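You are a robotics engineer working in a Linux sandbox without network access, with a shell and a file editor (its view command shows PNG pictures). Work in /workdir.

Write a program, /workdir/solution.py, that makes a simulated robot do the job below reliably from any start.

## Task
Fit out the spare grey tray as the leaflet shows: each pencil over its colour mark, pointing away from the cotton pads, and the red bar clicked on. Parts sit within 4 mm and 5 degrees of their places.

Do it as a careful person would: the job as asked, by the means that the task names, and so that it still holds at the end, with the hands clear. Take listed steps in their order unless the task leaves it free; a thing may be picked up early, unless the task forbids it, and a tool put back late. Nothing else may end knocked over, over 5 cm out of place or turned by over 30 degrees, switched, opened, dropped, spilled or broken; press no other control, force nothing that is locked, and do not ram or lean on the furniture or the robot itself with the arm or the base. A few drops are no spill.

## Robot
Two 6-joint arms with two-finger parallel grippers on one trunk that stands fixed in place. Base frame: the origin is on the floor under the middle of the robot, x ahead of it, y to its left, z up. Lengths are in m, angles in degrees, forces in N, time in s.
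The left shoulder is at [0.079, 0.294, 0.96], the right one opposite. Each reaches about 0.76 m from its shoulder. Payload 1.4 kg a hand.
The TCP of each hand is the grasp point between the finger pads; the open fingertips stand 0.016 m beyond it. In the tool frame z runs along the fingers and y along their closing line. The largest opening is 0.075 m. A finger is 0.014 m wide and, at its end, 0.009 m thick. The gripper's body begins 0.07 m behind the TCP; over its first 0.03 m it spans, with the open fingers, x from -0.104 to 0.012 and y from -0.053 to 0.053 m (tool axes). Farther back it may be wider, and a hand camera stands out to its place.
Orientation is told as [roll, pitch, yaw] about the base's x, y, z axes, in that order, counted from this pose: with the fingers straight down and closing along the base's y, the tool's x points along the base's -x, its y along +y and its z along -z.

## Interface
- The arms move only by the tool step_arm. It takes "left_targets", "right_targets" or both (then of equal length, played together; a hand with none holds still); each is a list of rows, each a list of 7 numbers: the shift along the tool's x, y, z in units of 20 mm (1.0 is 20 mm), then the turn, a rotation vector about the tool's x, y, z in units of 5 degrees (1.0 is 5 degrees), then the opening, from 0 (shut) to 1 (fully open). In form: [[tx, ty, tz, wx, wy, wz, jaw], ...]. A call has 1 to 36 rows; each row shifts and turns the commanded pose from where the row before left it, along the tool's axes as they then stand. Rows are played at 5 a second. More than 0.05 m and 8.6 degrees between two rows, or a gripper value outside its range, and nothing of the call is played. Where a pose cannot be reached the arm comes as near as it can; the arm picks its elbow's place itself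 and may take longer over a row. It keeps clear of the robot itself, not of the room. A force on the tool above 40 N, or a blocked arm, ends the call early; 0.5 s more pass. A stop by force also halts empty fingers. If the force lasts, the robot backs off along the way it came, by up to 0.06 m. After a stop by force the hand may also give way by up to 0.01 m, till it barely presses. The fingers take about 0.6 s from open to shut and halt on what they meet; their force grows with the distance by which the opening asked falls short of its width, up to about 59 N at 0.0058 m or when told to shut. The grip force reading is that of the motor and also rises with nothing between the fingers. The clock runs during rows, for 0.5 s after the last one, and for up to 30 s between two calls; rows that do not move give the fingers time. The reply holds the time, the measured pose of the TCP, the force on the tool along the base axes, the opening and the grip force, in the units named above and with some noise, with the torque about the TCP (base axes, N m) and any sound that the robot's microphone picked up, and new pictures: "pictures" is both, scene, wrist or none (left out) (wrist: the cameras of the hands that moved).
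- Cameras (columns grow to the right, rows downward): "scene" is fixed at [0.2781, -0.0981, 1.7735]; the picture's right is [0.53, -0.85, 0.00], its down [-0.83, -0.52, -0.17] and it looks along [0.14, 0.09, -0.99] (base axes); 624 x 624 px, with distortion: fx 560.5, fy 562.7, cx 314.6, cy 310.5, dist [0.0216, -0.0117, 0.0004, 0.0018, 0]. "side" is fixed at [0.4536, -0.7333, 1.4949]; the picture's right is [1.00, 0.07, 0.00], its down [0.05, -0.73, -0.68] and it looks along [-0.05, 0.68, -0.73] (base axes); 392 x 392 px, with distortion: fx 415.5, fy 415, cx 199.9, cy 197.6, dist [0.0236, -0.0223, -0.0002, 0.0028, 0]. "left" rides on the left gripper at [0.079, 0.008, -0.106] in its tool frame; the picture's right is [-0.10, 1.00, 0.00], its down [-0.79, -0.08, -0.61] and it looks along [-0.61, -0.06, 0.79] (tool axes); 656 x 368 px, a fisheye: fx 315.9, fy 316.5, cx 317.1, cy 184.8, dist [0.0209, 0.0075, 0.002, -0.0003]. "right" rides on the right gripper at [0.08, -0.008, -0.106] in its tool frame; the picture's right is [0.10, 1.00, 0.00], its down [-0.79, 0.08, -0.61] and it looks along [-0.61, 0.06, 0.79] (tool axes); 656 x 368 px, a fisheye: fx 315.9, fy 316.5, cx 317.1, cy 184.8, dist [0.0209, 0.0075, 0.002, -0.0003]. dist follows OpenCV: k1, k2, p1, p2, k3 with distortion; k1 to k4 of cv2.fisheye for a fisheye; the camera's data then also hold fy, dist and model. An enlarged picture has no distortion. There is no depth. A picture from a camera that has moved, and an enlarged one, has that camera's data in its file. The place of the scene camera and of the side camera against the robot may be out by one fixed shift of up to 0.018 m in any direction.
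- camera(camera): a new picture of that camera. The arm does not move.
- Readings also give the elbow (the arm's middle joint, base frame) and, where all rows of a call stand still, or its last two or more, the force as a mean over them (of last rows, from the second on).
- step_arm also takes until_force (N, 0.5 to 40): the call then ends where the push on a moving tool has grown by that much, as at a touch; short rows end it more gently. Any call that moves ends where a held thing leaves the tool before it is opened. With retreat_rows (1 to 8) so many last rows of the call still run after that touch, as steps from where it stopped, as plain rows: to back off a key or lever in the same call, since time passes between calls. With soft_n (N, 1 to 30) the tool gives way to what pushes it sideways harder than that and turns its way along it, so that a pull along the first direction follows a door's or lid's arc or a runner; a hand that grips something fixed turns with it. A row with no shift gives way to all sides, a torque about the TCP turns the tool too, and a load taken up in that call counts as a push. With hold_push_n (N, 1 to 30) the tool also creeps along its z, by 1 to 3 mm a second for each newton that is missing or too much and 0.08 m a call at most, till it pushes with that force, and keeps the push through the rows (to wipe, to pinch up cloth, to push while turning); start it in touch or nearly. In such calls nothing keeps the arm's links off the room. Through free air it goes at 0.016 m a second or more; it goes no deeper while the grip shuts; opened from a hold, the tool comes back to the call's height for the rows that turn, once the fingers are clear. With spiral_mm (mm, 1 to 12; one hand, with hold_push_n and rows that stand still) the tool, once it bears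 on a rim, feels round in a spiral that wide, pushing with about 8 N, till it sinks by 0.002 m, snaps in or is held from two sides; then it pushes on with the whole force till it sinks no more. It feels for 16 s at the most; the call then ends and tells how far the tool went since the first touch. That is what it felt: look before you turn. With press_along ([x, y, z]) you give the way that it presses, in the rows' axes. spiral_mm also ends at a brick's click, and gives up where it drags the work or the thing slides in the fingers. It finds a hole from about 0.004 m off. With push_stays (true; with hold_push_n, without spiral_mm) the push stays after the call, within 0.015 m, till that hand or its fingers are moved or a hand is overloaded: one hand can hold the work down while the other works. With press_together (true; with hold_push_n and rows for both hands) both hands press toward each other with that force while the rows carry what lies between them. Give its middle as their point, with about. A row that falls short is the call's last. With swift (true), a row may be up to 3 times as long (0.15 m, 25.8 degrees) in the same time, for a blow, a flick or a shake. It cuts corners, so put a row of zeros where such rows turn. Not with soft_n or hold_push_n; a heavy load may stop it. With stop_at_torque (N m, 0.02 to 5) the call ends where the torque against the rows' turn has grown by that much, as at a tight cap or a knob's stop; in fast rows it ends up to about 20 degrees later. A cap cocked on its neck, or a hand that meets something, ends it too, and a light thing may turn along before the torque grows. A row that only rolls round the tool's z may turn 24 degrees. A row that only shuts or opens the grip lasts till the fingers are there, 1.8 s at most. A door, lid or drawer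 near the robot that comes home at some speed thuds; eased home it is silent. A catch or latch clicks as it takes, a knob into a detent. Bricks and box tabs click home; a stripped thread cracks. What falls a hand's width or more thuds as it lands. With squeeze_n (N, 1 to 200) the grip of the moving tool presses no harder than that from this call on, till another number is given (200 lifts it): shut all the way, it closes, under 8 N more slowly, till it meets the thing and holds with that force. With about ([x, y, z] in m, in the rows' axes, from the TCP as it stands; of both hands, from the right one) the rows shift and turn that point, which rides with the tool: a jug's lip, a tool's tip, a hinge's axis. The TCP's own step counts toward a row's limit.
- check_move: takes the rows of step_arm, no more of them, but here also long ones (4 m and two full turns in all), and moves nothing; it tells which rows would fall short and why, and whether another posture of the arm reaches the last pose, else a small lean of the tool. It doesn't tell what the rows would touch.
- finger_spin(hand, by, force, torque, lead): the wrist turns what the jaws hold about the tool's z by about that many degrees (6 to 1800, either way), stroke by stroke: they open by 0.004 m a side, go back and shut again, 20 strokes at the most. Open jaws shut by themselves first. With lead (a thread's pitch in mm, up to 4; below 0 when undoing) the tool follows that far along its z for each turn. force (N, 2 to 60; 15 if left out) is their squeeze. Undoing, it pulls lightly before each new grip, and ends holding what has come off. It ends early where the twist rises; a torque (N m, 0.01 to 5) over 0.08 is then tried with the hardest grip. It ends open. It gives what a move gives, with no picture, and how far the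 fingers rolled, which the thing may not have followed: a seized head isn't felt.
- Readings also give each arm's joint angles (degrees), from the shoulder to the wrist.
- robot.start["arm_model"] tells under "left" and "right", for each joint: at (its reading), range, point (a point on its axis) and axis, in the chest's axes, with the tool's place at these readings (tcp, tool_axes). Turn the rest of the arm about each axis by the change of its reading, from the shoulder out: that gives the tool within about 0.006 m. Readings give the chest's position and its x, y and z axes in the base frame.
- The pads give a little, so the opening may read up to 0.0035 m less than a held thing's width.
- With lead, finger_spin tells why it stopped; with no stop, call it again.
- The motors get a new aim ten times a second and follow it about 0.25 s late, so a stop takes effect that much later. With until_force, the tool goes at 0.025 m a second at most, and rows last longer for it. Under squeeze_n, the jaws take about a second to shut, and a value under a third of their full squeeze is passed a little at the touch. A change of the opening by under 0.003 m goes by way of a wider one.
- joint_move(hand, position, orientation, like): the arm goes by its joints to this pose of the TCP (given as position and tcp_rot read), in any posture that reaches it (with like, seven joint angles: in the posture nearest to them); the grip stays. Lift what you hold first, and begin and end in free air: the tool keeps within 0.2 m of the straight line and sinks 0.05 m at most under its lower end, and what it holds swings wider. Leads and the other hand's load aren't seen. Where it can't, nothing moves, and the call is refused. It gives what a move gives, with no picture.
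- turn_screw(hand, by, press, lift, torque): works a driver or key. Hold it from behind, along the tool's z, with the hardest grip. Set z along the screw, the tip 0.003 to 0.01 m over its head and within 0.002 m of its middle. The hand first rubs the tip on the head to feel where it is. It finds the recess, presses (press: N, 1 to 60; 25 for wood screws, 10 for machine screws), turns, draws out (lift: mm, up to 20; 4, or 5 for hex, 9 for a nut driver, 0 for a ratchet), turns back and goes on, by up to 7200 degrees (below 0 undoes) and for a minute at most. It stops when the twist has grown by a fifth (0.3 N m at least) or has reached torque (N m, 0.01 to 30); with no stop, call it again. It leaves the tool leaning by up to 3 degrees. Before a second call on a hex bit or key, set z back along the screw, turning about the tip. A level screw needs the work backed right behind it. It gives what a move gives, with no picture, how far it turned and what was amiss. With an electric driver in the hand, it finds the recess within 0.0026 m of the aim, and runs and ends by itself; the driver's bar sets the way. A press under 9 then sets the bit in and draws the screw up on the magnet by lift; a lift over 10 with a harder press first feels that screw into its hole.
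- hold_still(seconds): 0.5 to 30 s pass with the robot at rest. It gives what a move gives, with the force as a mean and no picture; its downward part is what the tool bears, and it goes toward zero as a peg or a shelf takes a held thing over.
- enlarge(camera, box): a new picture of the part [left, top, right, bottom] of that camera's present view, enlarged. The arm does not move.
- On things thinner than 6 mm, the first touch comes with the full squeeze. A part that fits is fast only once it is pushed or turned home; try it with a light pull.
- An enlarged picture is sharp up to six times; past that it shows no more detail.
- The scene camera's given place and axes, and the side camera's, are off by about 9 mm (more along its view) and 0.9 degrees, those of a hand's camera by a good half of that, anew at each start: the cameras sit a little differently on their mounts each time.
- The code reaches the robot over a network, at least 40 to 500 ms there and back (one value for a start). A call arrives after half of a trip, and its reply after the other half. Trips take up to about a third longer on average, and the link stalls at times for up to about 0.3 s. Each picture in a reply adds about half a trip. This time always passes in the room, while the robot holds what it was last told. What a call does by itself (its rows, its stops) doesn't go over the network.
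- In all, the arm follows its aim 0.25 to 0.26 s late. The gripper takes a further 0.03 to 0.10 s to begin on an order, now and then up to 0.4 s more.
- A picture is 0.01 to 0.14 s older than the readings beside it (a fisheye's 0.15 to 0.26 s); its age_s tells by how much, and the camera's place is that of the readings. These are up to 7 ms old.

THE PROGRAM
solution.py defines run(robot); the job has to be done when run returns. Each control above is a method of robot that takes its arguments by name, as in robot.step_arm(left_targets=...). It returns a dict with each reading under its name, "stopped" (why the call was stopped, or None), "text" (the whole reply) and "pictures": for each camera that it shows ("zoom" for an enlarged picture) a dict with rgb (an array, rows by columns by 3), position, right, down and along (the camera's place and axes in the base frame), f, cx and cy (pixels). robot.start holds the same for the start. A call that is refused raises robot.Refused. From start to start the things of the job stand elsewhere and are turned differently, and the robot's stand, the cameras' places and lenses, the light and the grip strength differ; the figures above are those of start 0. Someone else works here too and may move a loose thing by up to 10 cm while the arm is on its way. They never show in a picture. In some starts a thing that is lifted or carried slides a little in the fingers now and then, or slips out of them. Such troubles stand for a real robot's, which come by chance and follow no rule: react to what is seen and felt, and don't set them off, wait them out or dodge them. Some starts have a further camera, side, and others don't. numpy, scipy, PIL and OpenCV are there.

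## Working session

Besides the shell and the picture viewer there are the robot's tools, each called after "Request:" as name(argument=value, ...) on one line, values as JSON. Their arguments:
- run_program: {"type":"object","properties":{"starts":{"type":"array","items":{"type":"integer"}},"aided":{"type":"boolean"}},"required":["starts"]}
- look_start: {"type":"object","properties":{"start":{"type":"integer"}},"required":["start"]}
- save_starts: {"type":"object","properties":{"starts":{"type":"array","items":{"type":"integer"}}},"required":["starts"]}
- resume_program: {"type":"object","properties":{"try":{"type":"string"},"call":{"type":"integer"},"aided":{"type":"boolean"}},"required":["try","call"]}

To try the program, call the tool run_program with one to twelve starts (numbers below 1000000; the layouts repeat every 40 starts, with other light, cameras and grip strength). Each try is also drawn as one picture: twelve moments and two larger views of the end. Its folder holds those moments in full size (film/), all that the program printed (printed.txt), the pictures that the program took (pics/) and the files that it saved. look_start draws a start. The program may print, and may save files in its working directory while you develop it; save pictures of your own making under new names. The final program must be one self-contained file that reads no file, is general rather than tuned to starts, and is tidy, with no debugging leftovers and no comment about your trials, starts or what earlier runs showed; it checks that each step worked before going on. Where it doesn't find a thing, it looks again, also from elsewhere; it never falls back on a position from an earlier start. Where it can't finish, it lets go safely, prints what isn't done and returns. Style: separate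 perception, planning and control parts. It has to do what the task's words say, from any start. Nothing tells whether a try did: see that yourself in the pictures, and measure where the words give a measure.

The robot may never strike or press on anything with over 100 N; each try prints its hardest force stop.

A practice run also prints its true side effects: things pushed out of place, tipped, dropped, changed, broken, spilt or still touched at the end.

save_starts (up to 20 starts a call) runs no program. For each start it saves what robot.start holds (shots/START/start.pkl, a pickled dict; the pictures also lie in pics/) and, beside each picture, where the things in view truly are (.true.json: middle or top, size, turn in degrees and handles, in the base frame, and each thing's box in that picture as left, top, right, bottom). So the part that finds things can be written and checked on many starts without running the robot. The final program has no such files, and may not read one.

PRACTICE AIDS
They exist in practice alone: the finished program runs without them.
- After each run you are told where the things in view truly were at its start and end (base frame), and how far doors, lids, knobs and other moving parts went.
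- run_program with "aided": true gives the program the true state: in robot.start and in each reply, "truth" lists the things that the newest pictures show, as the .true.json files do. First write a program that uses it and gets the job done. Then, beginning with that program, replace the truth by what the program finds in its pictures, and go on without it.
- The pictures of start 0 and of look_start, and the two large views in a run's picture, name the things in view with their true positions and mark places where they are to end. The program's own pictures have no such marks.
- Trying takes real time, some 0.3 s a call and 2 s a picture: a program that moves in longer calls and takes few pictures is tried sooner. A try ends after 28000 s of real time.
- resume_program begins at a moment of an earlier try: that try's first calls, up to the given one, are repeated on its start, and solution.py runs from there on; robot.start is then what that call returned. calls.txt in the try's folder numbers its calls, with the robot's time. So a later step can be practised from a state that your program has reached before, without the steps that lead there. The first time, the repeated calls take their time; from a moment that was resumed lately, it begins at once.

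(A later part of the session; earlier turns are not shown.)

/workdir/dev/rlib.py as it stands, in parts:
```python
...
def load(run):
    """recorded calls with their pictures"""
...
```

```bash
cd /workdir && grep -n "tray \|=====" runs/019_start6/out.txt | cut -c1-120 | head -80; grep -n -B12 -A3 "out of reach" runs/019_start3/out.txt | cut -c1-260 | head -70
```

```text
18:[30 92] ===== divider r143
43:[57 145] ===== first pencil rest r217
67:[80 196] ===== second pencil rest r287
91:[106 251] ===== pink pencil r353
110:[128 301] ===== purple pencil r408
129:[147 337] ===== blue pencil r454
146:[164 372] ===== turquoise pencil r494
163:[181 412] ===== green pencil r534
180:[198 445] ===== yellow pencil r576
197:[215 479] ===== orange pencil r619
218:[236 524] ===== red pencil r674
238:[256 564] ===== cotton pads r724
257:[278 613] ===== green eraser r776
276:[297 648] ===== pink eraser r816
295:[316 681] ===== review
297:[318 686]   tray (-2.4 1.3 -0.7)
309:[320 692]   tray (-2.5 1.9 -0.7)
314:[320 692] ===== red bar r872
326:[330 716] ===== red bar r897
352:[354 762] ===== red bar r953
364:[364 786] ===== red bar r977
376:[373 805] ===== red bar r999
388:[382 824] ===== red bar r1020
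103-[124 328]   in_hand divider sh 0.86 n 31 g 0.56 d (-8.1 0.6 0.2 2.3 -32.1 -2.2)  WIDE TRUE-est (9.1 -0.9 1.6)
104-[126 339]  look r 0.96 386  (-0.1 0.1 0.6) open 1.6
105-[126 339]   in_hand divider sh 1.00 n 23 g 0.50 d (1.7 0.0 0.2 0.4 -8.2 0.0)  WIDE TRUE-est (3.7 -2.6 -4.5)
106-[126 339] PRINT divider: it cannot be brought to its place as it is held
107-[126 339]   free_hands
108-[128 348]   lower (15.5 -270.3 -4.1 0.0 0.0 -30.2)
109-[130 352]    creep (-3.9 3.3 21.7 0.6 3.3 -1.2) F (-0.6 0.9 5.7)
110-[131 354]    creep (-4.6 3.1 20.7 0.7 3.4 -1.1) F (-0.3 0.2 5.1)
111-[132 357]    creep (-7.9 4.5 25.9 0.6 5.2 -1.3) F (0.6 2.3 6.3)
112-[133 359]    creep (-7.9 4.4 25.2 0.6 5.3 -1.3) F (-2.0 1.9 6.8)
113-[134 360]    jaw 11.0 -> 11.2 0.0
114-[135 362]    creep (-1.5 -0.4 -1.5 0.1 -0.1 0.1) F (1.4 1.1 -0.3)
115:[136 363] EXTRA [('right hand out of reach, approached as far as the arm can', 'row 4 (row 4: joint 4 at its end (1 is at the shoulder); short by 0.009 m and 0.0 degrees)')]
116:[137 364] PRINT divider: the right arm was stopped: out of reach
117-[137 364]   free_hands
118-[138 365]    jaw 16.2 -> 15.8 0.0
119-[139 367]    creep (2.3 0.0 -5.3 0.2 -1.2 -0.0) F (0.9 -0.9 -1.7)
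--
178-[200 525]  look r 0.95 383  (-0.2 0.1 -0.3) open 1.9
179-[200 525]   in_hand divider sh 0.95 n 19 g 0.51 d (13.0 -0.1 2.0 0.5 -7.9 -0.0)  WIDE TRUE-est (-4.3 1.7 -6.3)
180-[200 525] PRINT divider: it cannot be brought to its place as it is held
181-[200 525] PRINT Given up at: divider
182-[200 525]   free_hands
183-[202 535]   lower (28.4 -274.3 -4.1 0.0 0.0 -29.9)
184-[204 538]    creep (-5.9 5.0 19.6 1.0 4.6 -1.6) F (1.5 0.8 5.9)
185-[205 540]    creep (-6.2 4.7 19.1 0.9 4.5 -1.5) F (1.2 1.6 5.5)
186-[206 543]    creep (-7.4 5.4 27.0 0.7 5.7 -1.4) F (-3.0 0.6 6.7)
187-[207 546]    creep (-7.2 5.3 24.2 0.8 5.6 -1.4) F (-2.0 1.6 7.4)
188-[208 547]    jaw 11.0 -> 11.0 0.0
189-[209 548]    creep (3.0 0.6 -3.5 0.2 -1.3 0.1) F (2.7 0.4 -1.7)
190:[210 550] EXTRA [('right hand out of reach, approached as far as the arm can', 'row 3 (row 3: joint 4 at its end (1 is at the shoulder); short by 0.011 m and 0.0 degrees)')]
191:[211 550] PRINT withdrawing: the right arm was stopped: out of reach
192-[211 550]   free_hands
193-[212 552]    jaw 16.0 -> 16.0 0.1
194-[213 553]    creep (2.3 0.2 -5.2 0.2 -1.1 0.0) F (0.4 0.1 -1.1)
```

```bash
cd /workdir && sed -n 1,104p runs/019_start3/out.txt | cut -c1-170
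```

```text
[10 11] survey scene (323.7 56.9 757.4 -0.3 -0.4 0.1)
[10 11]   located first pencil rest (174.7 -9.9 8.8 0.4 -0.0 0.0) False
[10 11]   located second pencil rest (275.4 54.0 6.5 7.1 -0.2 152.6) False
[10 11]   located cotton pads (168.8 -183.4 12.4 -0.3 -0.2 53.1) False
[10 11]   located green eraser (133.1 -357.8 -0.7 0.2 0.2 109.9) False
[10 11]   located pink eraser (10.5 -321.9 3.9 11.3 -4.6 140.3) False
[10 11]   located red bar (250.5 -74.8 9.3 3.5 -0.5 170.6) False
[13 47]  look l 0.86 436  (18.5 8.1 6.7) open 75.2
[15 51]  look l 0.85 277  (2.8 -2.6 -0.1) open 75.2
[17 57]  look l 0.90 678  (1.4 0.2 1.6) open 75.2
[19 62]  look l 0.90 363  (-0.2 1.0 -0.5) open 75.2
[19 62] mount (3.1 -2.5 -0.3 -0.7 0.1 -0.2) off (0.3 -0.3 0.1 0.0 -0.5 -0.1)
[24 79]  look r 0.80 315  (24.0 -3.3 0.3) open 75.0
[26 83]  look r 0.85 575  (2.9 -2.1 -0.4) open 75.0
[28 89]  look r 0.78 437  (-0.9 1.7 -0.6) open 75.0
[30 94]  look r 0.89 240  (1.2 0.3 -1.2) open 75.0
[30 94] mount (-1.8 -2.0 8.1 -0.8 0.0 -0.4) off (0.1 0.1 -0.3 2.3 0.3 0.1)
[30 94] ===== divider r156
[30 94]   plan 0.7 l tip(-15.5 0.0 1.7) z(-1.7 0.0 -9.8) w3.0 open 19 roll 0
[35 113]  look l 0.90 576  (-0.4 0.6 -2.4) open 75.2
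[35 113]   track divider sh 0.78 n 65 g 0.33 d (0.4 0.4 -0.0 0.0 -0.0 -0.0)   TRUE-est (-0.1 -0.0 0.0)
[35 113]   plan 0.8 l tip(-15.5 0.0 1.7) z(-1.7 0.0 -9.8) w3.0 open 19 roll 0
[36 116]    jaw 19.0 -> 18.7 0.2
[38 119]    creep (-4.2 0.9 -3.0 0.4 1.1 -0.1) F (-2.6 0.8 0.3)
[39 120]    creep (-0.0 -0.4 -0.6 0.0 0.2 -0.1) F (-0.5 0.0 -1.7)
[40 122]    jaw 0.0 -> 1.8 25.9
[41 124]    creep (1.1 -0.3 -0.2 -0.0 -0.1 -0.0) F (4.4 -1.1 -2.5)
[44 129]  look l 0.88 869  (0.2 0.5 -0.4) open 1.8
[44 129]   in_hand divider sh 0.90 n 27 g 0.66 d (1.4 -0.3 2.0 -2.2 -18.0 1.3)  WIDE TRUE-est (-0.9 0.1 -0.6)
[46 137]  look l 0.91 879  (-0.9 0.0 0.1) open 1.8
[46 137]   in_hand divider sh 0.79 n 23 g 0.63 d (0.3 -0.1 -0.1 -0.4 -0.1 -0.1)   TRUE-est (-1.7 -0.0 -0.6)
[48 140]  look l 0.91 959  (0.1 0.1 0.2) open 1.8
[48 140]   in_hand divider sh 1.00 n 14 g 0.66 d (6.0 0.0 0.0 -0.0 0.0 -0.0)   TRUE-est (-8.1 0.4 -1.9)
[49 142]    creep (-1.0 0.4 -1.7 0.3 0.3 0.0) F (3.9 -2.4 -1.2)
[50 143]    creep (-1.0 0.5 -1.8 0.2 0.3 -0.1) F (0.2 0.6 -0.2)
[51 145]    creep (-1.5 1.0 -0.9 0.4 0.6 -0.1) F (-0.7 2.1 1.2)
[52 147]    creep (-0.5 -0.1 6.7 0.2 0.3 0.0) F (-2.6 0.9 5.0)
[54 150]  look l 0.91 887  (0.0 0.4 0.5) open 1.8
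[54 150]   in_hand divider sh 0.89 n 8 g 0.60 d (6.0 0.0 -0.0 -0.0 -0.0 -0.0) FAILED WIDE TRUE-est (-13.5 0.1 -0.0)
[54 150] PRINT divider: it does not show in the hand
[54 150]   free_hands
[56 160]   lower (115.1 56.3 -4.1 0.0 0.0 90.0)
[58 163]    creep (-0.9 -0.9 3.2 -0.3 0.2 -0.0) F (-3.7 0.2 5.1)
[59 163]    creep (-1.2 -0.9 3.2 -0.3 0.3 -0.0) F (-2.4 -0.3 3.6)
[60 165]    creep (-1.7 -2.9 7.2 -1.3 0.6 -0.1) F (0.6 -0.1 5.2)
[61 166]    creep (-1.7 -2.9 6.9 -1.3 0.6 -0.1) F (-1.1 -0.6 5.2)
[62 168]    jaw 11.0 -> 10.9 0.1
[63 169]    creep (1.0 -0.3 -1.0 -0.0 -0.1 0.0) F (0.2 0.0 -0.5)
[65 172] ===== divider r254
[65 172]   plan 0.4 l tip(-15.5 0.0 1.7) z(-1.7 0.0 -9.8) w3.0 open 19 roll 0
[67 176]  look l 0.85 218  (-0.3 1.2 1.0) open 74.9
[67 176]   track divider sh 1.00 n 74 g 0.57 d (-9.7 0.9 -6.9 -0.6 -1.1 -0.6)   TRUE-est (-0.1 0.2 0.1)
[67 176]   plan 0.4 l tip(-15.5 0.0 1.7) z(-1.7 0.0 -9.8) w3.0 open 19 roll -0
[68 182]    jaw 19.0 -> 19.7 0.1
[70 186]    creep (-0.1 0.1 0.6 -0.0 -0.0 -0.1) F (0.1 0.3 -0.4)
[71 188]    jaw 0.0 -> 1.7 50.5
[72 189]    creep (1.6 -0.5 -0.2 -0.1 -0.3 -0.0) F (0.8 -0.3 -1.6)
[75 196]  look l 0.89 866  (0.3 0.1 -0.4) open 1.9
[75 196]   in_hand divider sh 0.90 n 28 g 0.58 d (2.2 -0.1 6.2 -2.0 -31.9 1.8)  WIDE TRUE-est (-2.4 -0.3 -5.1)
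[77 207]  look l 0.96 376  (-1.6 0.1 -1.8) open 1.9
[77 207]   in_hand divider sh 0.91 n 21 g 0.40 d (-10.1 0.0 -0.1 -0.4 -8.3 0.1)  WIDE TRUE-est (3.1 3.9 -1.4)
[77 207] PRINT divider: it cannot be brought to its place as it is held
[77 207]   free_hands
[79 218]   lower (84.6 -228.5 -4.1 0.0 0.0 60.3)
[81 221]    creep (-0.4 -4.5 22.4 -2.8 1.4 -0.1) F (-2.3 1.8 6.4)
[82 223]    creep (-0.2 -5.3 22.0 -3.2 1.6 -0.1) F (-2.4 1.3 5.1)
[83 226]    creep (-0.1 -6.6 30.0 -4.1 2.0 -0.3) F (-2.9 1.3 7.4)
[84 229]    creep (-0.9 -8.3 26.8 -4.3 1.8 -0.4) F (0.5 -0.8 6.1)
[85 230]    jaw 11.0 -> 10.8 0.1
[86 232]    creep (-1.9 0.7 -2.5 0.4 0.7 -0.0) F (-2.3 1.4 -0.3)
[88 234] ===== divider r338
[88 234]   plan 0.5 r tip(-15.5 0.0 1.7) z(-1.7 0.0 -9.8) w3.0 open 19 roll 0
[93 253]  look r 0.88 261  (1.5 2.5 0.2) open 75.0
[93 253]   track divider sh 1.00 n 57 g 0.70 d (0.6 0.2 -27.4 2.2 -4.6 -1.9)   TRUE-est (-0.4 -0.3 0.1)
[93 253]   plan 0.5 r tip(-15.5 0.0 1.7) z(-1.7 0.0 -9.8) w3.0 open 19 roll 0
[95 259]  look r 0.87 247  (-0.3 -0.2 0.0) open 75.0
[95 259]   track divider sh 0.67 n 73 g 0.49 d (-0.3 -0.6 0.0 -1.4 0.1 0.0)   TRUE-est (-0.8 0.2 0.1)
[95 259]   plan 0.5 r tip(-15.5 0.0 1.7) z(-1.7 0.0 -9.8) w3.0 open 19 roll 0
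[96 264]    jaw 19.0 -> 18.9 0.2
[98 267]    creep (-0.3 -0.1 1.1 0.1 -0.1 -0.0) F (-0.6 0.0 0.4)
[99 269]    jaw 0.0 -> 1.7 25.8
[100 270]    creep (-0.2 -0.0 -0.8 -0.0 0.1 -0.0) F (1.2 -0.3 -1.9)
[103 276]  look r 0.88 775  (0.8 -0.0 -0.3) open 1.5
[103 276]   in_hand divider sh 0.91 n 40 g 0.55 d (-8.3 0.6 0.6 2.4 -31.8 -2.1)  WIDE TRUE-est (8.6 -0.8 1.0)
[105 288]  look r 0.94 383  (-3.3 2.1 1.3) open 1.5
[105 288]   in_hand divider sh 1.00 n 23 g 0.61 d (6.4 -0.2 -0.4 0.0 -0.1 -0.0)   TRUE-est (-0.1 -0.8 -4.7)
[105 288]   lower (15.1 -268.8 -4.1 0.0 0.0 -30.0)
[107 292]    creep (-5.2 -0.1 12.2 -0.1 2.2 -0.2) F (-1.5 -0.8 5.8)
[108 293]    creep (-5.3 0.0 11.7 -0.1 2.2 -0.2) F (-2.1 -0.3 5.5)
[109 295]    creep (-7.8 0.7 17.6 0.1 3.5 -0.5) F (-2.1 0.7 5.1)
[110 297]    creep (-7.5 1.0 16.1 0.1 3.3 -0.5) F (0.8 0.7 4.7)
[111 299]    jaw 11.0 -> 10.8 0.0
[112 300]    creep (-0.3 -0.2 -0.4 0.1 -0.3 0.0) F (0.5 0.9 -1.0)
[114 303]   plan 0.5 r tip(-15.5 0.0 1.7) z(-1.7 0.0 -9.8) w3.0 open 19 roll -0
[116 308]  look r 0.95 356  (0.1 0.0 -0.6) open 75.1
[116 308]   track divider sh 1.00 n 72 g 0.78 d (0.1 1.7 -15.9 1.5 -3.0 1.7)   TRUE-est (0.5 -0.4 -0.1)
[116 308]   plan 0.5 r tip(-15.5 0.0 1.7) z(-1.7 0.0 -9.8) w3.0 open 19 roll -0
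[117 315]    jaw 19.0 -> 23.0 0.0
[119 318]    creep (-0.7 0.2 -0.3 -0.1 -0.0 0.1) F (0.3 0.5 1.5)
[120 321]    jaw 0.0 -> 1.6 26.9
[121 322]    creep (0.5 0.2 0.2 -0.0 0.1 0.0) F (0.2 0.5 -1.6)
[124 328]  look r 0.86 768  (0.2 -0.5 -0.5) open 1.6
[124 328]   in_hand divider sh 0.86 n 31 g 0.56 d (-8.1 0.6 0.2 2.3 -32.1 -2.2)  WIDE TRUE-est (9.1 -0.9 1.6)
[126 339]  look r 0.96 386  (-0.1 0.1 0.6) open 1.6
```

```bash
cd /workdir && sed -n 295,352p runs/019_start6/out.txt | cut -c1-200; grep -A28 "===== red bar" runs/019_start0/out.txt | cut -c1-200 | head -40;  grep -A28 "===== red bar" runs/018_start4/out.txt | cut -c1-200 | head -40
```

```text
[316 681] ===== review
[318 686]  look r 0.70 847  (-4.0 0.9 -0.0) open 74.5
[318 686]   tray (-2.4 1.3 -0.7)
[318 686]   in_place first pencil rest sh 0.95 n 19 g 0.11 d (0.2 0.6 0.0 0.0 -0.1 -0.0)   TRUE-est (4.3 -1.9 0.1)
[318 686]   in_place second pencil rest sh 0.95 n 35 g 0.17 d (0.0 0.2 0.0 0.0 -0.0 0.0)   TRUE-est (5.6 -1.5 0.1)
[318 686]   in_place pink pencil sh 1.00 n 65 g 0.81 d (-0.4 0.9 0.0 0.1 0.0 -0.0)   TRUE-est (3.9 -0.1 0.3)
[318 686]   in_place purple pencil sh 0.94 n 67 g 0.68 d (-1.3 0.4 -0.0 -0.0 -0.0 0.2)   TRUE-est (4.9 -0.1 0.3)
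[318 686]   in_place blue pencil sh 1.00 n 71 g 0.67 d (-1.8 0.6 0.0 -0.0 0.0 0.0)   TRUE-est (4.2 0.2 0.3)
[318 686]   in_place turquoise pencil sh 1.00 n 74 g 0.67 d (-0.4 0.6 -0.0 -0.0 0.0 0.1)   TRUE-est (4.7 0.4 0.3)
[318 686]   in_place green pencil sh 0.99 n 68 g 0.53 d (0.0 0.4 -0.0 0.0 -0.0 0.0)   TRUE-est (4.4 1.6 0.3)
[318 686]   in_place yellow pencil sh 1.00 n 59 g 0.76 d (0.0 0.4 -0.0 0.1 -0.0 0.1)   TRUE-est (4.9 0.5 0.3)
[318 686]   in_place orange pencil sh 1.00 n 49 g 0.59 d (0.0 0.3 -0.0 0.0 -0.0 0.1)   TRUE-est (4.5 2.3 0.3)
[318 686]   in_place red pencil sh 1.00 n 39 g 0.58 d (0.0 0.2 -0.0 -0.0 -0.0 0.1)   TRUE-est (5.1 1.1 0.3)
[320 692]  look r 0.76 616  (1.5 0.8 0.3) open 74.5
[320 692]   tray (-2.5 1.9 -0.7)
[320 692]   in_place divider sh 0.72 n 39 g 0.14 d (-0.2 0.5 -0.0 -0.0 0.0 0.2)   TRUE-est (4.2 -1.9 -0.1)
[320 692]   in_place cotton pads sh 0.66 n 35 g 0.74 d (-1.7 0.1 -0.1 -0.0 -0.1 -0.0)   TRUE-est (4.0 -1.8 -0.5)
[320 692]   in_place green eraser sh 1.00 n 19 g 0.77 d (-0.0 -0.3 -0.0 -0.0 -0.0 0.2)   TRUE-est (2.6 -2.5 -0.6)
[320 692]   in_place pink eraser sh 0.97 n 30 g 0.79 d (0.6 -0.1 -0.1 -0.3 -0.0 0.4)   TRUE-est (2.5 -1.7 -0.5)
[320 692] ===== red bar r872
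[320 692]   plan 1.1 r tip(-15.5 0.0 1.4) z(0.0 0.0 -10.0) w8.0 open 26 roll 12
[322 700]  look r 0.84 58  (-0.2 2.4 0.2) open 74.5
[322 700]   track red bar sh 0.94 n 45 g 0.51 d (0.1 0.4 -0.0 0.1 0.1 -0.6)   TRUE-est (0.1 -1.4 0.6)
[322 700]   plan 1.2 r tip(-15.5 0.0 1.4) z(0.0 0.0 -10.0) w8.0 open 26 roll 12
[323 706]    jaw 25.7 -> 25.5 0.0
[325 709]    creep (-0.9 0.3 -1.1 -0.0 -0.1 0.2) F (0.3 -0.2 0.1)
[326 711]    jaw 0.0 -> 13.1 21.5
[326 711] PRINT red bar: the fingers have not shut on it
[326 711]   free_hands
[327 712]    jaw 18.1 -> 18.2 0.0
[328 713]    creep (-0.1 -0.9 -0.8 -0.2 -0.4 -0.4) F (0.7 0.4 -0.8)
[330 716] ===== red bar r897
[330 716]   plan 1.2 r tip(-15.5 0.0 1.4) z(0.0 0.0 -10.0) w8.0 open 26 roll 12
[332 720]  look r 0.98 62  (-0.9 0.9 -0.1) open 75.0
[332 720]   track red bar sh 0.93 n 38 g 0.43 d (0.1 4.0 0.1 0.0 0.0 -0.5)   TRUE-est (1.0 -1.2 0.5)
[332 720]   plan 1.5 r tip(-15.5 0.0 1.4) z(0.0 0.0 -10.0) w8.0 open 26 roll 12
[333 726]    jaw 25.7 -> 25.4 0.1
[335 729]    creep (-1.5 -0.1 -0.2 0.1 0.2 -0.2) F (-0.1 -0.3 0.5)
[336 731]    jaw 0.0 -> 7.0 38.8
[337 732]    creep (0.8 -0.4 0.1 -0.1 -0.4 -0.0) F (0.3 0.1 -2.0)
[340 740]  look r 0.83 1335  (-3.4 1.8 -0.1) open 7.0
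[340 740]   in_hand red bar sh 0.89 n 66 g 0.73 d (-0.0 -0.2 -0.3 -0.0 0.1 -0.1)   TRUE-est (1.7 -1.2 -2.3)
[340 740]   lower (0.0 0.0 2.0 0.0 0.0 0.0)
[342 744]    creep (-0.7 -0.6 3.6 -0.2 0.2 -0.1) F (-0.1 1.2 5.0)
[343 744]    creep (-0.3 -0.5 2.8 -0.1 -0.0 -0.0) F (-0.5 -0.1 3.3)
[344 747] TEXT time_s: 747.0 | left_position: [0.0565, 0.554, 1.0089] | left_tcp_rot: [0.1, 0.1, 89.9] | left_wrist_force: [-0.9, 0.1, -0.6] | left_mean force: [0.2, 0.01, 0.3] | left_wrist_torque: [0
[345 748]    press 18 (-0.4 -0.1 -0.1 -0.0 0.1 0.1) (-4.1 -53.7 37.8 -0.1 0.0 -0.5) ''
[346 750] TEXT time_s: 750.4 | left_position: [0.0565, 0.554, 1.0089] | left_tcp_rot: [0.1, 0.1, 89.9] | left_wrist_force: [0.5, 0.2, 0.0] | left_mean force: [-0.02, 0.06, 0.26] | left_wrist_torque: [
[347 751]    press 28 (-0.2 0.3 -0.1 0.1 0.0 0.1) (-4.3 -53.4 37.6 -0.1 0.0 -0.4) ''
[348 752]    jaw 15.0 -> 14.9 0.2
[349 754]    creep (1.5 0.9 -1.2 0.1 -0.2 0.0) F (0.1 -0.3 -0.9)
[352 757]  look r 0.85 1225  (-1.2 0.7 0.5) open 74.6
[352 757]   in_place red bar sh 0.96 n 107 g 0.77 d (5.0 0.8 -0.0 0.0 0.3 0.3)   TRUE-est (-3.6 -1.7 3.9)
[354 762]  look r 0.78 671  (-1.5 0.1 -0.5) open 74.6
[354 762]   in_place red bar sh 0.88 n 69 g 0.66 d (-0.4 3.4 0.1 0.4 -0.4 2.2)   TRUE-est (1.8 -4.3 3.8)
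[354 762] PRINT red bar: it does not sit in its place
[354 762]   free_hands
[354 762] ===== red bar r953
[352 779] ===== red bar r992
[352 779]   plan 3.0 r tip(-15.5 0.0 3.3) z(4.7 0.0 -8.8) w8.0 open 26 roll 12
[354 785]  look r 0.75 305  (0.4 0.2 0.4) open 74.7
[354 785]   track red bar sh 1.00 n 52 g 0.79 d (1.5 -0.3 -0.1 0.3 -0.1 -0.1)   TRUE-est (-0.6 0.1 -0.3)
[354 785]   plan 3.0 r tip(-15.5 0.0 3.3) z(4.7 0.0 -8.8) w8.0 open 26 roll 12
[355 791]    jaw 25.7 -> 26.6 0.1
[357 794]    creep (-1.3 -1.5 -2.0 -0.2 0.5 0.0) F (-0.6 -1.4 0.6)
[358 795]    creep (-0.2 -0.6 -1.8 0.1 0.1 -0.1) F (-1.9 -0.5 -1.1)
[359 796]    creep (1.0 -0.8 1.5 0.0 -0.2 -0.2) F (-2.3 -0.7 -0.7)
[360 798]    jaw 0.0 -> 6.8 29.4
[361 799]    creep (-0.4 -0.2 -1.1 -0.0 0.0 -0.0) F (0.5 0.8 -1.7)
[364 805]  look r 0.81 1140  (0.8 0.7 -0.8) open 6.7
[364 805]   in_hand red bar sh 0.95 n 38 g 0.77 d (0.2 -0.3 0.1 -0.2 -0.1 -0.5)   TRUE-est (0.2 -1.9 0.4)
[364 805]   lower (0.0 0.0 2.0 0.0 0.0 0.0)
[366 809]    creep (-0.8 -0.0 -0.3 0.0 -0.1 -0.1) F (0.3 -0.9 1.6)
[367 812] EXTRA [('heard', 'snap')]
[367 812] TEXT time_s: 811.5 | left_position: [0.0593, 0.5544, 1.0099] | left_tcp_rot: [-0.2, 0.0, 89.9] | left_wrist_force: [0.3, 0.4, -0.7] | left_mean force: [-0.15, 0.13, 0.12] | left_wrist_torque
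[368 812]    press 18 (1.2 0.5 -1.3 0.2 -0.4 0.0) (0.2 -52.6 33.7 0.2 -0.5 -0.2) ''
[369 815] TEXT time_s: 814.9 | left_position: [0.0593, 0.5544, 1.0099] | left_tcp_rot: [-0.2, 0.0, 89.9] | left_wrist_force: [-0.4, 0.4, -0.2] | left_mean force: [0.11, 0.21, -0.07] | left_wrist_torqu
[370 816]    press 28 (0.5 -1.4 -0.7 -0.5 -0.7 -0.2) (0.9 -54.3 33.3 -0.3 -1.2 -0.3) ''
[371 817]    jaw 15.0 -> 14.8 0.0
[372 818]    creep (2.9 1.7 2.3 0.2 -0.4 0.0) F (-1.0 0.2 -1.7)
[375 822]  look r 0.82 1097  (-0.9 -0.9 -0.2) open 75.0
[375 822]   in_place red bar sh 1.00 n 49 g 0.84 d (0.1 0.3 0.0 -0.0 -0.2 -0.1)   TRUE-est (1.3 -1.0 0.9)
[375 822] ===== review
[377 826]  look r 0.88 1179  (-0.7 0.1 0.0) open 75.0
[377 826]   in_place first pencil rest sh 0.90 n 18 g 0.09 d (-0.3 -0.2 -0.0 0.1 -0.2 -0.1)   TRUE-est (0.5 -1.5 0.1)
[377 826]   in_place second pencil rest sh 0.96 n 43 g 0.09 d (-0.0 -0.4 0.0 0.0 -0.0 -0.3)   TRUE-est (0.5 -1.3 0.1)
[377 826]   in_place pink pencil sh 0.93 n 51 g 0.77 d (-0.2 0.2 -0.0 0.0 0.0 0.0)   TRUE-est (0.9 -0.8 0.3)
[429 1076s r1054] ===== red bar
[429 1076s r1056]   plan ('1.3', 'r tip[15.5  0.   2.1] z[ 0.17 -0.   -0.98] w8.0', 'open 26', 'roll -12')
[434 1097s r1068]  look r 0.63 39  [ 2.11 -0.49  1.18 -0.04 -0.32 -0.1 ] open 75.2
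[434 1097s r1069]   track red bar share 0.96 n 82 gain 0.89 d [-1.44 -0.35  0.01 -0.98 -0.08  0.12] 
[434 1097s r1071]   plan ('1.3', 'r tip[15.5  0.   2.1] z[ 0.17 -0.   -0.98] w8.0', 'open 26', 'roll -12')
[435 1103s r1073]    jaw 25.7 -> 25.7 0.0
[436 1105s r1075]    move [-1.   -1.8  -1.53 -0.24  0.59 -0.08] F [2.4, 0.6, 0.1]
[438 1109s r1076]    settle True 2 [-0.67 -0.79 -0.49  0.1   0.55  0.04]
[439 1110s r1078]    move [-1.72 -0.95 -3.13 -0.14  0.56 -0.02] F [-3.4, -1.4, 1.6]
[440 1112s r1079]    jaw 0.0 -> 13.2 24.0
[441 1114s r1080]    move [ 0.28  0.15 -2.81  0.    0.    0.  ] F [0.7, 0.4, -1.2]
[442 1116s r1081]    move [-0.7  -0.05 -1.76  0.02 -0.08  0.03] F [1.9, 1.3, -1.2]
[443 1117s r1083]  look r 0.75 24 UNFIXED [-0.93  0.02 -1.11 -0.09  0.15  0.07] open 13.2
[443 1117s r1084]   in_hand red bar share 0.95 n 75 gain 0.69 d [-1.56  0.05  0.46 -0.01  0.16 -0.05] 
[445 1123s r1090]  look r 0.74 1053  [-0.91 -0.26  0.48  0.21  0.39 -0.75] open 13.2
[445 1123s r1090]   in_hand red bar share 0.88 n 69 gain 0.61 d [ 0.13 -0.04 -0.24 -0.08  0.28 -0.01] 
[446 1126s r1092]    move [-0.13 -1.23 -0.97 -0.19 -0.05 -0.05] F [0.2, -0.1, -0.1]
[450 1133s r1097]    settle True 4 [ 0.04 -0.09 -0.95  0.28 -0.12  0.03]
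[451 1135s r1098]    move [ 0.36 -0.13  3.62  0.13 -0.16 -0.08] F [-1.0, 0.0, 2.0]
[452 1138s r1101]    move [ 1.26  1.25 17.06  0.33 -0.21 -0.03] F [0.8, -0.7, 8.2]
[453 1140s r1102]    jaw 15.0 -> 17.1 0.1
[454 1141s r1104]    move [ 0.51  0.92  1.55  0.21 -0.16  0.01] F [-0.3, 0.3, -1.2]
[455 1143s r1105]    move [-0.33 -0.62  0.86 -0.04  0.   -0.  ] F [0.2, 0.2, -1.0]
[456 1145s r1106]    jaw 75.0 -> 74.9 0.0
[457 1146s r1109]  look r 0.77 1108  [-0.4   0.24 -0.17  0.12  0.14 -0.28] open 74.9
[457 1146s r1109]   in_place red bar share 0.98 n 118 gain 0.79 d [-0.4   0.38  0.2  -0.01 -0.13 -0.33] 
[459 1156s r1113] END
```

```bash
cd /workdir && cat dev/rlib.py dev/ov.py dev/build.py; python - <<'E'
import pickle
R=pickle.load(open('runs/019_start6/rec.pkl','rb'))
t=R[0][2]['truth']
print(type(t))
for x in (t if isinstance(t,list) else t['things']): print({k:v for k,v in x.items() if k not in('box','boxes')})
E
```

```text
exec(open('/workdir/dev/lib.py').read())
def load(run):
    """recorded calls with their pictures"""
    d=f'/workdir/runs/{run}'; R=pickle.load(open(d+'/rec.pkl','rb'))
    files={}
    for f in sorted(glob.glob(d+'/pics/*.png')): files.setdefault(f.split('_')[-1][:-4],[]).append(f)
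    for n,k,x in R:
        for c,p in x['pictures'].items():
            p['file']=files[c].pop(0) if files.get(c) else None
    return R
def pic(p): return dict(p,rgb=np.array(Image.open(p['file']).convert('RGB')))
def lags(R):
    st=R[0][2]; K={h:Kinematics(st,h) for h in('left','right')}; cmd={h:tool_reading(st,h) for h in K}; last=dict(cmd); out=[]
    for i,(n,k,x) in enumerate(R[1:],1):
        if n=='joint_move': h=k['hand']; cmd[h]=last[h]; out.append((i,h,None,None,None))
        if n=='step_arm':
            for h in K:
                if h+'_targets' in k:
                    P=[K[h].solve(cmd[h])]
                    for r in k[h+'_targets']:
                        cmd[h]=cmd[h]@nudge(np.r_[np.array(r[:3])*20,np.array(r[3:6])*5]); P.append(K[h].solve(cmd[h]))
                    out.append((i,h,np.array(P),K[h].solve(last[h]),K[h].solve(tool_reading(x,h))))
        if 'left_position' in x: last={h:tool_reading(x,h) for h in K}
    return K,out
import sys,cv2,numpy as np
# ov.py cols scale run:n[:x0,y0,x1,y1] ...
n=int(sys.argv[1]); sc=float(sys.argv[2]); ims=[]
for a in sys.argv[3:]:
    p=a.split(':'); im=cv2.imread('/workdir/runs/%s/o%03d.jpg'%(p[0].replace('s','_start'),int(p[1])))
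    if len(p)>2: x0,y0,x1,y1=map(int,p[2].split(',')); im=im[y0:y1,x0:x1]
    im=cv2.resize(im,None,fx=sc,fy=sc,interpolation=cv2.INTER_AREA if sc<1 else cv2.INTER_CUBIC); cv2.putText(im,':'.join(p[:2]),(3,im.shape[0]-5),0,.5,(0,255,255),1); ims.append(im)
h=max(i.shape[0] for i in ims);w=max(i.shape[1] for i in ims)
ims=[np.pad(i,((0,h-i.shape[0]),(0,w-i.shape[1]),(0,0))) for i in ims]
while len(ims)%n: ims.append(np.zeros_like(ims[0]))
cv2.imwrite('/workdir/v/a.png',np.vstack([np.hstack(ims[i:i+n]) for i in range(0,len(ims),n)]))
import glob,sys
parts=[open(f).read().rstrip('\n') for f in sorted(glob.glob('/workdir/src/*.py'))]
parts+=[open('/workdir/dev/'+n+'.py').read().rstrip('\n') for n in sys.argv[1:]]
s='\n\n\n'.join(parts)+'\n'
compile(s,'solution.py','exec')
open('/workdir/solution.py','w').write(s); print(len(s.splitlines()),'lines')
<class 'list'>
{'name': 'tray divider', 'centre': [0.481, 0.025, 0.761], 'size': [0.003, 0.133, 0.026], 'yaw': -90.0, 'tilt': 0, 'foot_top_z': [0.748, 0.774]}
{'name': 'pencil rest', 'centre': [0.586, 0.179, 0.754], 'size': [0.006, 0.133, 0.018], 'yaw': 146.0, 'tilt': 7, 'foot_top_z': [0.74, 0.768]}
{'name': 'pencil rest', 'centre': [0.459, -0.155, 0.757], 'size': [0.006, 0.133, 0.018], 'yaw': -90.0, 'tilt': 0, 'foot_top_z': [0.748, 0.766]}
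{'name': 'carmine studio pencil', 'centre': [0.372, 0.18, 0.767], 'size': [0.175, 0.007, 0.007], 'yaw': -90.0, 'tilt': 0, 'foot_top_z': [0.763, 0.771]}
{'name': 'tangerine studio pencil', 'centre': [0.486, 0.18, 0.767], 'size': [0.175, 0.007, 0.007], 'yaw': 90.0, 'tilt': 0, 'foot_top_z': [0.763, 0.771]}
{'name': 'lemon studio pencil', 'centre': [0.258, 0.18, 0.767], 'size': [0.175, 0.007, 0.007], 'yaw': -90.0, 'tilt': 0, 'foot_top_z': [0.763, 0.771]}
{'name': 'leaf studio pencil', 'centre': [0.448, 0.18, 0.767], 'size': [0.175, 0.007, 0.007], 'yaw': -90.0, 'tilt': 0, 'foot_top_z': [0.763, 0.771]}
{'name': 'turquoise studio pencil', 'centre': [0.334, 0.18, 0.767], 'size': [0.175, 0.007, 0.007], 'yaw': 90.0, 'tilt': 0, 'foot_top_z': [0.763, 0.771]}
{'name': 'cobalt studio pencil', 'centre': [0.524, 0.18, 0.767], 'size': [0.175, 0.007, 0.007], 'yaw': -90.0, 'tilt': 0, 'foot_top_z': [0.763, 0.771]}
{'name': 'plum studio pencil', 'centre': [0.296, 0.18, 0.767], 'size': [0.175, 0.007, 0.007], 'yaw': -90.0, 'tilt': 0, 'foot_top_z': [0.763, 0.771]}
{'name': 'blush studio pencil', 'centre': [0.41, 0.18, 0.767], 'size': [0.175, 0.007, 0.007], 'yaw': -90.0, 'tilt': 0, 'foot_top_z': [0.763, 0.771]}
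{'name': 'banded cotton pad bundle', 'centre': [0.504, -0.232, 0.76], 'size': [0.096, 0.044, 0.025], 'yaw': -12.0, 'tilt': 0, 'foot_top_z': [0.748, 0.773]}
{'name': 'pink block eraser', 'centre': [0.474, -0.373, 0.755], 'size': [0.024, 0.056, 0.015], 'yaw': 13.0, 'tilt': 0, 'foot_top_z': [0.748, 0.763]}
{'name': 'green block eraser', 'centre': [0.387, -0.306, 0.755], 'size': [0.024, 0.056, 0.015], 'yaw': 41.0, 'tilt': 0, 'foot_top_z': [0.748, 0.763]}
{'name': 'clip bar', 'centre': [0.21, -0.403, 0.756], 'size': [0.014, 0.147, 0.023], 'yaw': -10.0, 'tilt': 3, 'foot_top_z': [0.74, 0.771]}
{'name': 'spare grey tray', 'centre': [0.306, -0.095, 0.763], 'size': [0.308, 0.146, 0.03], 'yaw': -90.0, 'tilt': 0, 'foot_top_z': [0.748, 0.778]}
```

```bash
cd /workdir && cat > dev/tray.py <<'E'
import pickle,sys,numpy as np
for run in sys.argv[1:]:
    R=pickle.load(open(f'runs/{run.replace("s","_start")}/rec.pkl','rb'))
    last=None;print(run,end=': ')
    o=[np.array(t['centre'])*1000-[175,120,13] for t in R[0][2]['truth'] if t['name']=='tray divider'][0]
    for i,(n,k,x) in enumerate(R):
        for t in x.get('truth') or []:
            if 'grey tray' in t['name']:
                c=tuple(np.round(np.array(t['centre'])*1000-o)[:2].astype(int).tolist())+(t['yaw']+90,)
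                if c!=last: print(i,c,end='; ')
                last=c
    print()
E
python dev/tray.py 019s0 019s1 019s2 019s5 019s6; python dev/ov.py 1 1.3 019s6:318
```

```text
019s0: 2 (0, 0, 0.0); 49 (-1, -1, 0.0); 50 (0, -1, 0.0); 76 (-1, -1, 0.0); 77 (0, 0, 0.0); 78 (0, -1, 0.0); 85 (-1, -1, 0.0); 86 (0, 0, 0.0); 88 (1, 0, 0.0); 133 (0, 0, 0.0); 154 (1, 0, 0.0); 171 (0, 0, 0.0); 177 (1, 0, 0.0); 288 (-1, 0, 0.0); 367 (0, 1, 0.0); 369 (1, 1, 0.0); 
019s1: 12 (0, 0, 0.0); 48 (0, -1, 0.0); 49 (0, 0, 0.0); 56 (-1, -1, 0.0); 59 (-1, 0, 0.0); 96 (-1, -1, 0.0); 199 (0, -1, 0.0); 214 (1, -1, 0.0); 260 (0, -1, 0.0); 268 (0, 0, 0.0); 302 (1, -1, 0.0); 
019s2: 0 (0, 0, 0.0); 47 (1, 0, 0.0); 48 (0, 0, 0.0); 72 (1, 0, 0.0); 73 (0, 0, 0.0); 139 (-1, 0, 0.0); 189 (0, 0, 0.0); 195 (-1, 1, 0.0); 
019s5: 0 (0, 0, 0.0); 50 (-1, 0, 0.0); 79 (0, 0, 0.0); 119 (-1, 0, 0.0); 
019s6: 0 (0, 0, 0.0); 50 (-1, 0, 0.0); 74 (0, 0, 0.0); 143 (1, 0, 0.0); 160 (-1, 0, 0.0); 194 (0, 0, 0.0); 211 (1, 0, 0.0); 
```

View /workdir/v/a.png

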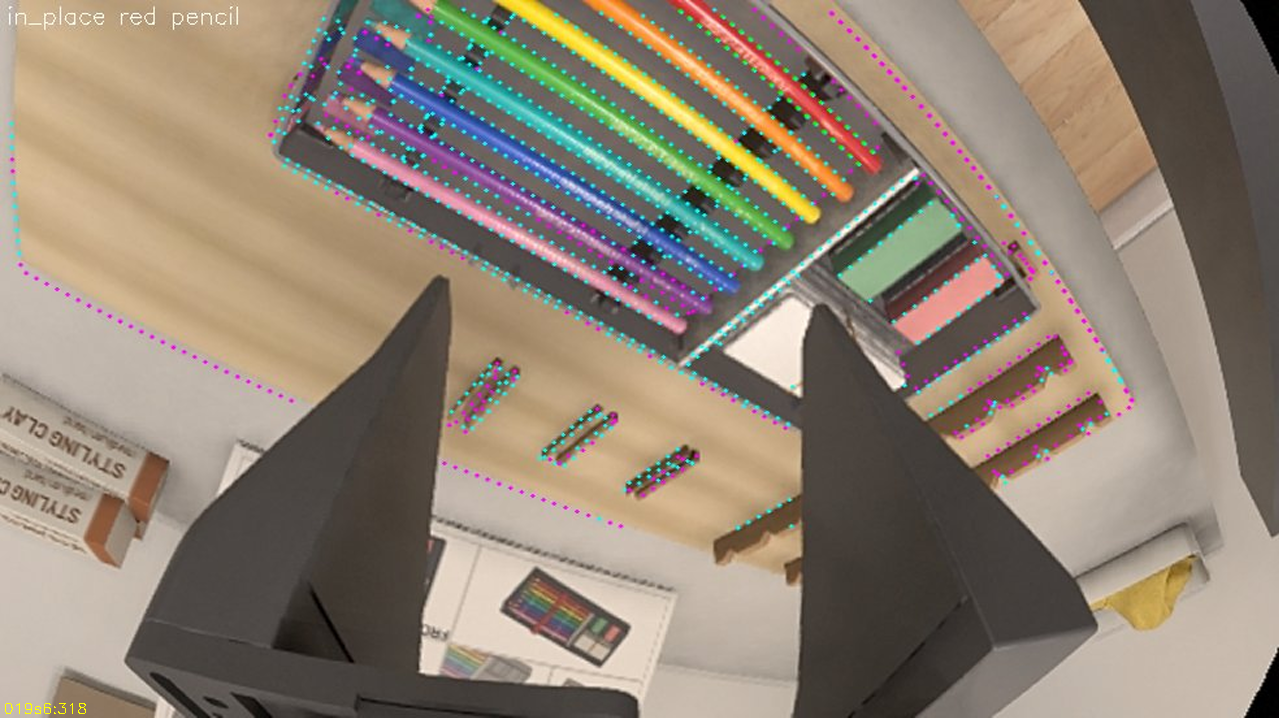

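```bash
cd /workdir && for s in 0 1 2 5 6; do echo "-- $s"; grep -E "in_hand .* pencil sh|in_place .* pencil sh|  lower|review" runs/019_start$s/out.txt | sed '/review/,$d' | grep -A2 "in_hand" | grep -v "^--" | sed 's/sh [0-9.]* n/n/; s/ pencil//' | cut -c1-120 | head -27; done
```

```text
-- 0
[155 366]   in_hand pink n 34 g 0.54 d (0.2 0.2 0.1 0.0 0.2 0.2)   TRUE-est (1.1 0.2 -0.8)
[155 366]   lower (0.0 0.0 11.0 26.0 -0.0 0.0)
[162 376]   in_place pink n 61 g 0.68 d (-0.2 0.1 -0.0 0.0 -0.0 0.3)   TRUE-est (0.5 0.5 0.3)
[172 402]   in_hand purple n 21 g 0.50 d (0.9 0.2 0.0 0.0 0.3 0.1)   TRUE-est (-0.0 0.6 0.5)
[172 402]   lower (0.0 0.0 5.0 14.0 -0.0 -0.0)
[181 414]   in_place purple n 58 g 0.55 d (-0.4 -0.1 -0.1 -0.0 0.1 0.1)   TRUE-est (0.3 0.2 0.4)
[192 441]   in_hand blue n 21 g 0.53 d (2.0 0.1 0.4 -0.0 0.7 0.1)   TRUE-est (0.5 2.4 1.0)
[192 441]   lower (0.0 0.0 8.0 14.0 -0.0 -0.0)
[200 452]   in_place blue n 62 g 0.60 d (-0.8 -0.6 -0.1 -0.0 0.2 -0.1)   TRUE-est (0.2 0.8 0.4)
[210 482]   in_hand turquoise n 37 g 0.43 d (4.4 0.4 -0.2 -0.0 0.0 0.6)   TRUE-est (1.1 2.5 0.0)
[210 482]   lower (0.0 0.0 5.0 26.0 -0.0 -0.0)
[217 492]   in_place turquoise n 65 g 0.58 d (-0.6 -0.4 -0.1 0.0 0.1 -0.1)   TRUE-est (0.7 0.0 0.4)
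[227 518]   in_hand green n 32 g 0.46 d (-0.0 0.2 -0.2 0.1 0.0 0.3)   TRUE-est (0.2 -0.8 1.3)
[227 518]   lower (0.0 0.0 8.0 14.0 -0.0 -0.0)
[236 530]   in_place green n 63 g 0.59 d (-0.8 -0.3 -0.1 -0.0 0.2 -0.5)   TRUE-est (1.1 -0.2 0.4)
[246 556]   in_hand yellow n 33 g 0.62 d (0.4 -0.2 0.3 -0.0 0.0 -0.1)   TRUE-est (0.2 0.4 2.8)
[246 556]   lower (0.0 0.0 5.0 26.0 -0.0 -0.0)
[255 568]   in_place yellow n 67 g 0.77 d (-0.7 -0.3 -0.1 0.0 0.2 -0.4)   TRUE-est (0.8 1.7 0.4)
[266 600]   in_hand orange n 37 g 0.58 d (-0.9 0.1 -0.1 -0.0 0.0 0.3)   TRUE-est (0.5 0.7 2.2)
[266 600]   lower (0.0 0.0 8.0 14.0 -0.0 -0.0)
[273 611]   in_place orange n 69 g 0.71 d (-0.3 -0.3 -0.1 -0.0 0.0 -0.5)   TRUE-est (1.5 -1.4 0.4)
[283 638]   in_hand red n 38 g 0.47 d (-0.0 -0.1 0.0 0.0 -0.0 0.1)   TRUE-est (1.0 -0.6 3.1)
[285 642]   in_hand red n 32 g 0.50 d (0.1 -0.1 0.2 0.0 0.1 0.1)   TRUE-est (2.8 -0.9 3.5)
[285 642]   lower (-0.0 2.0 15.0 0.0 0.0 0.0)
[292 652]   in_place red n 66 g 0.65 d (-0.9 -0.4 -0.1 0.0 0.2 -0.1)   TRUE-est (-0.3 -1.6 0.4)
-- 1
-- 2
[190 526]   in_hand pink n 41 g 0.54 d (0.3 0.1 0.1 0.0 0.1 0.0)   TRUE-est (-1.8 3.5 -2.6)
[190 526]   lower (0.0 0.0 15.0 14.0 -0.0 0.0)
[199 537]   in_place pink n 74 g 0.58 d (-5.5 -0.2 0.0 -0.0 -0.2 -0.1)   TRUE-est (-0.8 0.4 0.3)
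-- 5
-- 6
[119 289]   in_hand pink n 32 g 0.57 d (-0.4 -0.1 -0.1 0.0 -0.2 0.0)   TRUE-est (0.5 -0.6 0.2)
[119 289]   lower (0.0 0.0 15.0 14.0 -0.0 -0.0)
[128 301]   in_place pink n 63 g 0.81 d (0.6 -0.3 0.0 -0.0 -0.3 -0.2)   TRUE-est (0.4 -0.3 0.3)
[138 326]   in_hand purple n 37 g 0.50 d (0.1 0.0 -0.1 0.0 -0.0 0.1)   TRUE-est (0.4 -0.1 -0.0)
[138 326]   lower (0.0 0.0 5.0 14.0 0.0 -0.0)
[147 337]   in_place purple n 57 g 0.51 d (-0.8 0.8 -0.1 0.0 0.2 -0.2)   TRUE-est (0.7 0.3 0.4)
[157 362]   in_hand blue n 28 g 0.51 d (1.5 0.1 0.2 0.0 0.3 0.1)   TRUE-est (0.6 1.6 -0.7)
[157 362]   lower (0.0 0.0 5.0 14.0 0.0 -0.0)
[164 372]   in_place blue n 65 g 0.57 d (-1.1 -0.5 -0.2 -0.0 0.3 -0.1)   TRUE-est (-0.5 0.8 0.5)
[174 402]   in_hand turquoise n 40 g 0.46 d (-0.3 -0.1 0.1 -0.0 0.1 0.0)   TRUE-est (-0.2 -0.1 0.2)
[174 402]   lower (0.0 0.0 2.5 26.0 -0.0 -0.0)
[181 412]   in_place turquoise n 66 g 0.51 d (-0.4 -0.4 -0.1 0.0 0.0 -0.1)   TRUE-est (0.3 -0.4 0.4)
[191 435]   in_hand green n 32 g 0.49 d (0.2 0.0 -0.1 0.0 0.0 0.1)   TRUE-est (-0.0 -0.8 1.0)
[191 435]   lower (0.0 0.0 5.0 14.0 0.0 -0.0)
[198 445]   in_place green n 65 g 0.56 d (-1.2 -0.5 -0.2 -0.0 0.3 0.0)   TRUE-est (1.0 0.9 0.5)
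[208 469]   in_hand yellow n 38 g 0.62 d (-0.1 -0.0 -0.0 -0.0 0.0 0.1)   TRUE-est (0.7 -1.5 1.9)
[208 469]   lower (0.0 0.0 5.0 14.0 -0.0 -0.0)
[215 479]   in_place yellow n 69 g 0.77 d (-1.0 -0.1 -0.1 -0.0 0.2 0.2)   TRUE-est (2.1 0.1 0.4)
[227 512]   in_hand orange n 23 g 0.62 d (-1.3 0.1 -0.2 0.0 -0.1 0.2)   TRUE-est (2.8 -1.2 1.0)
[227 512]   lower (0.0 0.0 5.0 14.0 -0.0 0.0)
[236 524]   in_place orange n 68 g 0.72 d (-1.8 -0.4 -0.2 -0.0 0.5 0.1)   TRUE-est (3.2 1.1 0.5)
[247 552]   in_hand red n 32 g 0.52 d (-0.6 0.1 -0.1 -0.0 -0.1 0.1)   TRUE-est (3.2 -0.6 0.3)
[247 552]   lower (0.0 0.0 15.0 -14.0 -0.0 0.0)
[256 564]   in_place red n 58 g 0.65 d (-0.6 -0.5 -0.1 0.0 0.2 0.1)   TRUE-est (4.1 1.2 0.4)
```

```bash
cd /workdir && python - <<'E'
import pickle,numpy as np
for run in ('019_start6','019_start0'):
    R=pickle.load(open(f'runs/{run}/rec.pkl','rb'))
    o=[np.array(t['centre'])*1000-[175,120,13] for t in R[0][2]['truth'] if t['name']=='tray divider'][0]
    last=None
    for i,(n,k,x) in enumerate(R):
        for t in x.get('truth') or []:
            if 'clip' in t['name']:
                c=(tuple(np.round(np.array(t['centre'])*1000-o).astype(int).tolist()),t['yaw'],t['tilt'],t['foot_top_z'])
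                if c!=last: print(run,i,c)
                last=c
E
python dev/ov.py 2 0.8 019s6:352 019s6:354 019s6:356 019s0:375
```

```text
019_start6 0 ((-96, -308, 8), -10.0, 3, [0.74, 0.771])
019_start6 326 ((-99, -307, 8), -10.0, 3, [0.74, 0.771])
019_start6 336 ((-102, -307, 5), -9.0, 12, [0.74, 0.765])
019_start6 337 ((-101, -307, 12), -9.0, 12, [0.747, 0.773])
019_start6 338 ((-100, -308, 42), -10.0, 11, [0.777, 0.803])
019_start6 339 ((-6, -54, 67), -90.0, 4, [0.799, 0.831])
019_start6 341 ((-2, -55, 45), -90.0, 3, [0.778, 0.808])
019_start6 342 ((-2, -55, 39), -90.0, 2, [0.773, 0.801])
019_start6 343 ((-2, -55, 38), -90.0, 3, [0.771, 0.801])
019_start6 344 ((-2, -55, 37), -90.0, 3, [0.769, 0.801])
019_start6 345 ((-2, -55, 37), -90.0, 3, [0.77, 0.801])
019_start6 346 ((-2, -54, 37), -90.0, 3, [0.769, 0.801])
019_start6 347 ((-2, -54, 37), -90.0, 3, [0.77, 0.801])
019_start6 370 ((-2, -54, 38), -90.0, 3, [0.77, 0.801])
019_start6 371 ((-2, -53, 37), -90.0, 3, [0.77, 0.801])
019_start6 379 ((-2, -54, 37), -90.0, 3, [0.77, 0.801])
019_start6 388 ((-2, -53, 38), -90.0, 3, [0.77, 0.801])
019_start6 389 ((-2, -53, 37), -90.0, 3, [0.77, 0.801])
019_start0 0 ((247, 22, 9), 96.0, 2, [0.743, 0.771])
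019_start0 152 ((248, 22, 9), 96.0, 2, [0.743, 0.771])
019_start0 168 ((247, 22, 9), 96.0, 2, [0.743, 0.771])
019_start0 177 ((248, 22, 9), 96.0, 2, [0.743, 0.771])
019_start0 188 ((247, 22, 9), 96.0, 2, [0.743, 0.771])
019_start0 206 ((248, 22, 9), 96.0, 2, [0.743, 0.771])
019_start0 242 ((247, 22, 9), 96.0, 2, [0.743, 0.771])
019_start0 360 ((248, 22, 10), 95.0, 11, [0.742, 0.773])
019_start0 361 ((246, 21, 16), 95.0, 11, [0.748, 0.78])
019_start0 362 ((245, 21, 47), 95.0, 11, [0.78, 0.811])
019_start0 363 ((1, -55, 71), 89.0, 1, [0.807, 0.831])
019_start0 364 ((1, -55, 71), 89.0, 1, [0.807, 0.83])
019_start0 365 ((-1, -55, 47), 90.0, 1, [0.783, 0.807])
019_start0 366 ((-1, -55, 35), 90.0, 0, [0.771, 0.795])
019_start0 367 ((0, -54, 34), 90.0, 0, [0.77, 0.793])
019_start0 369 ((1, -54, 34), 90.0, 0, [0.77, 0.793])
```

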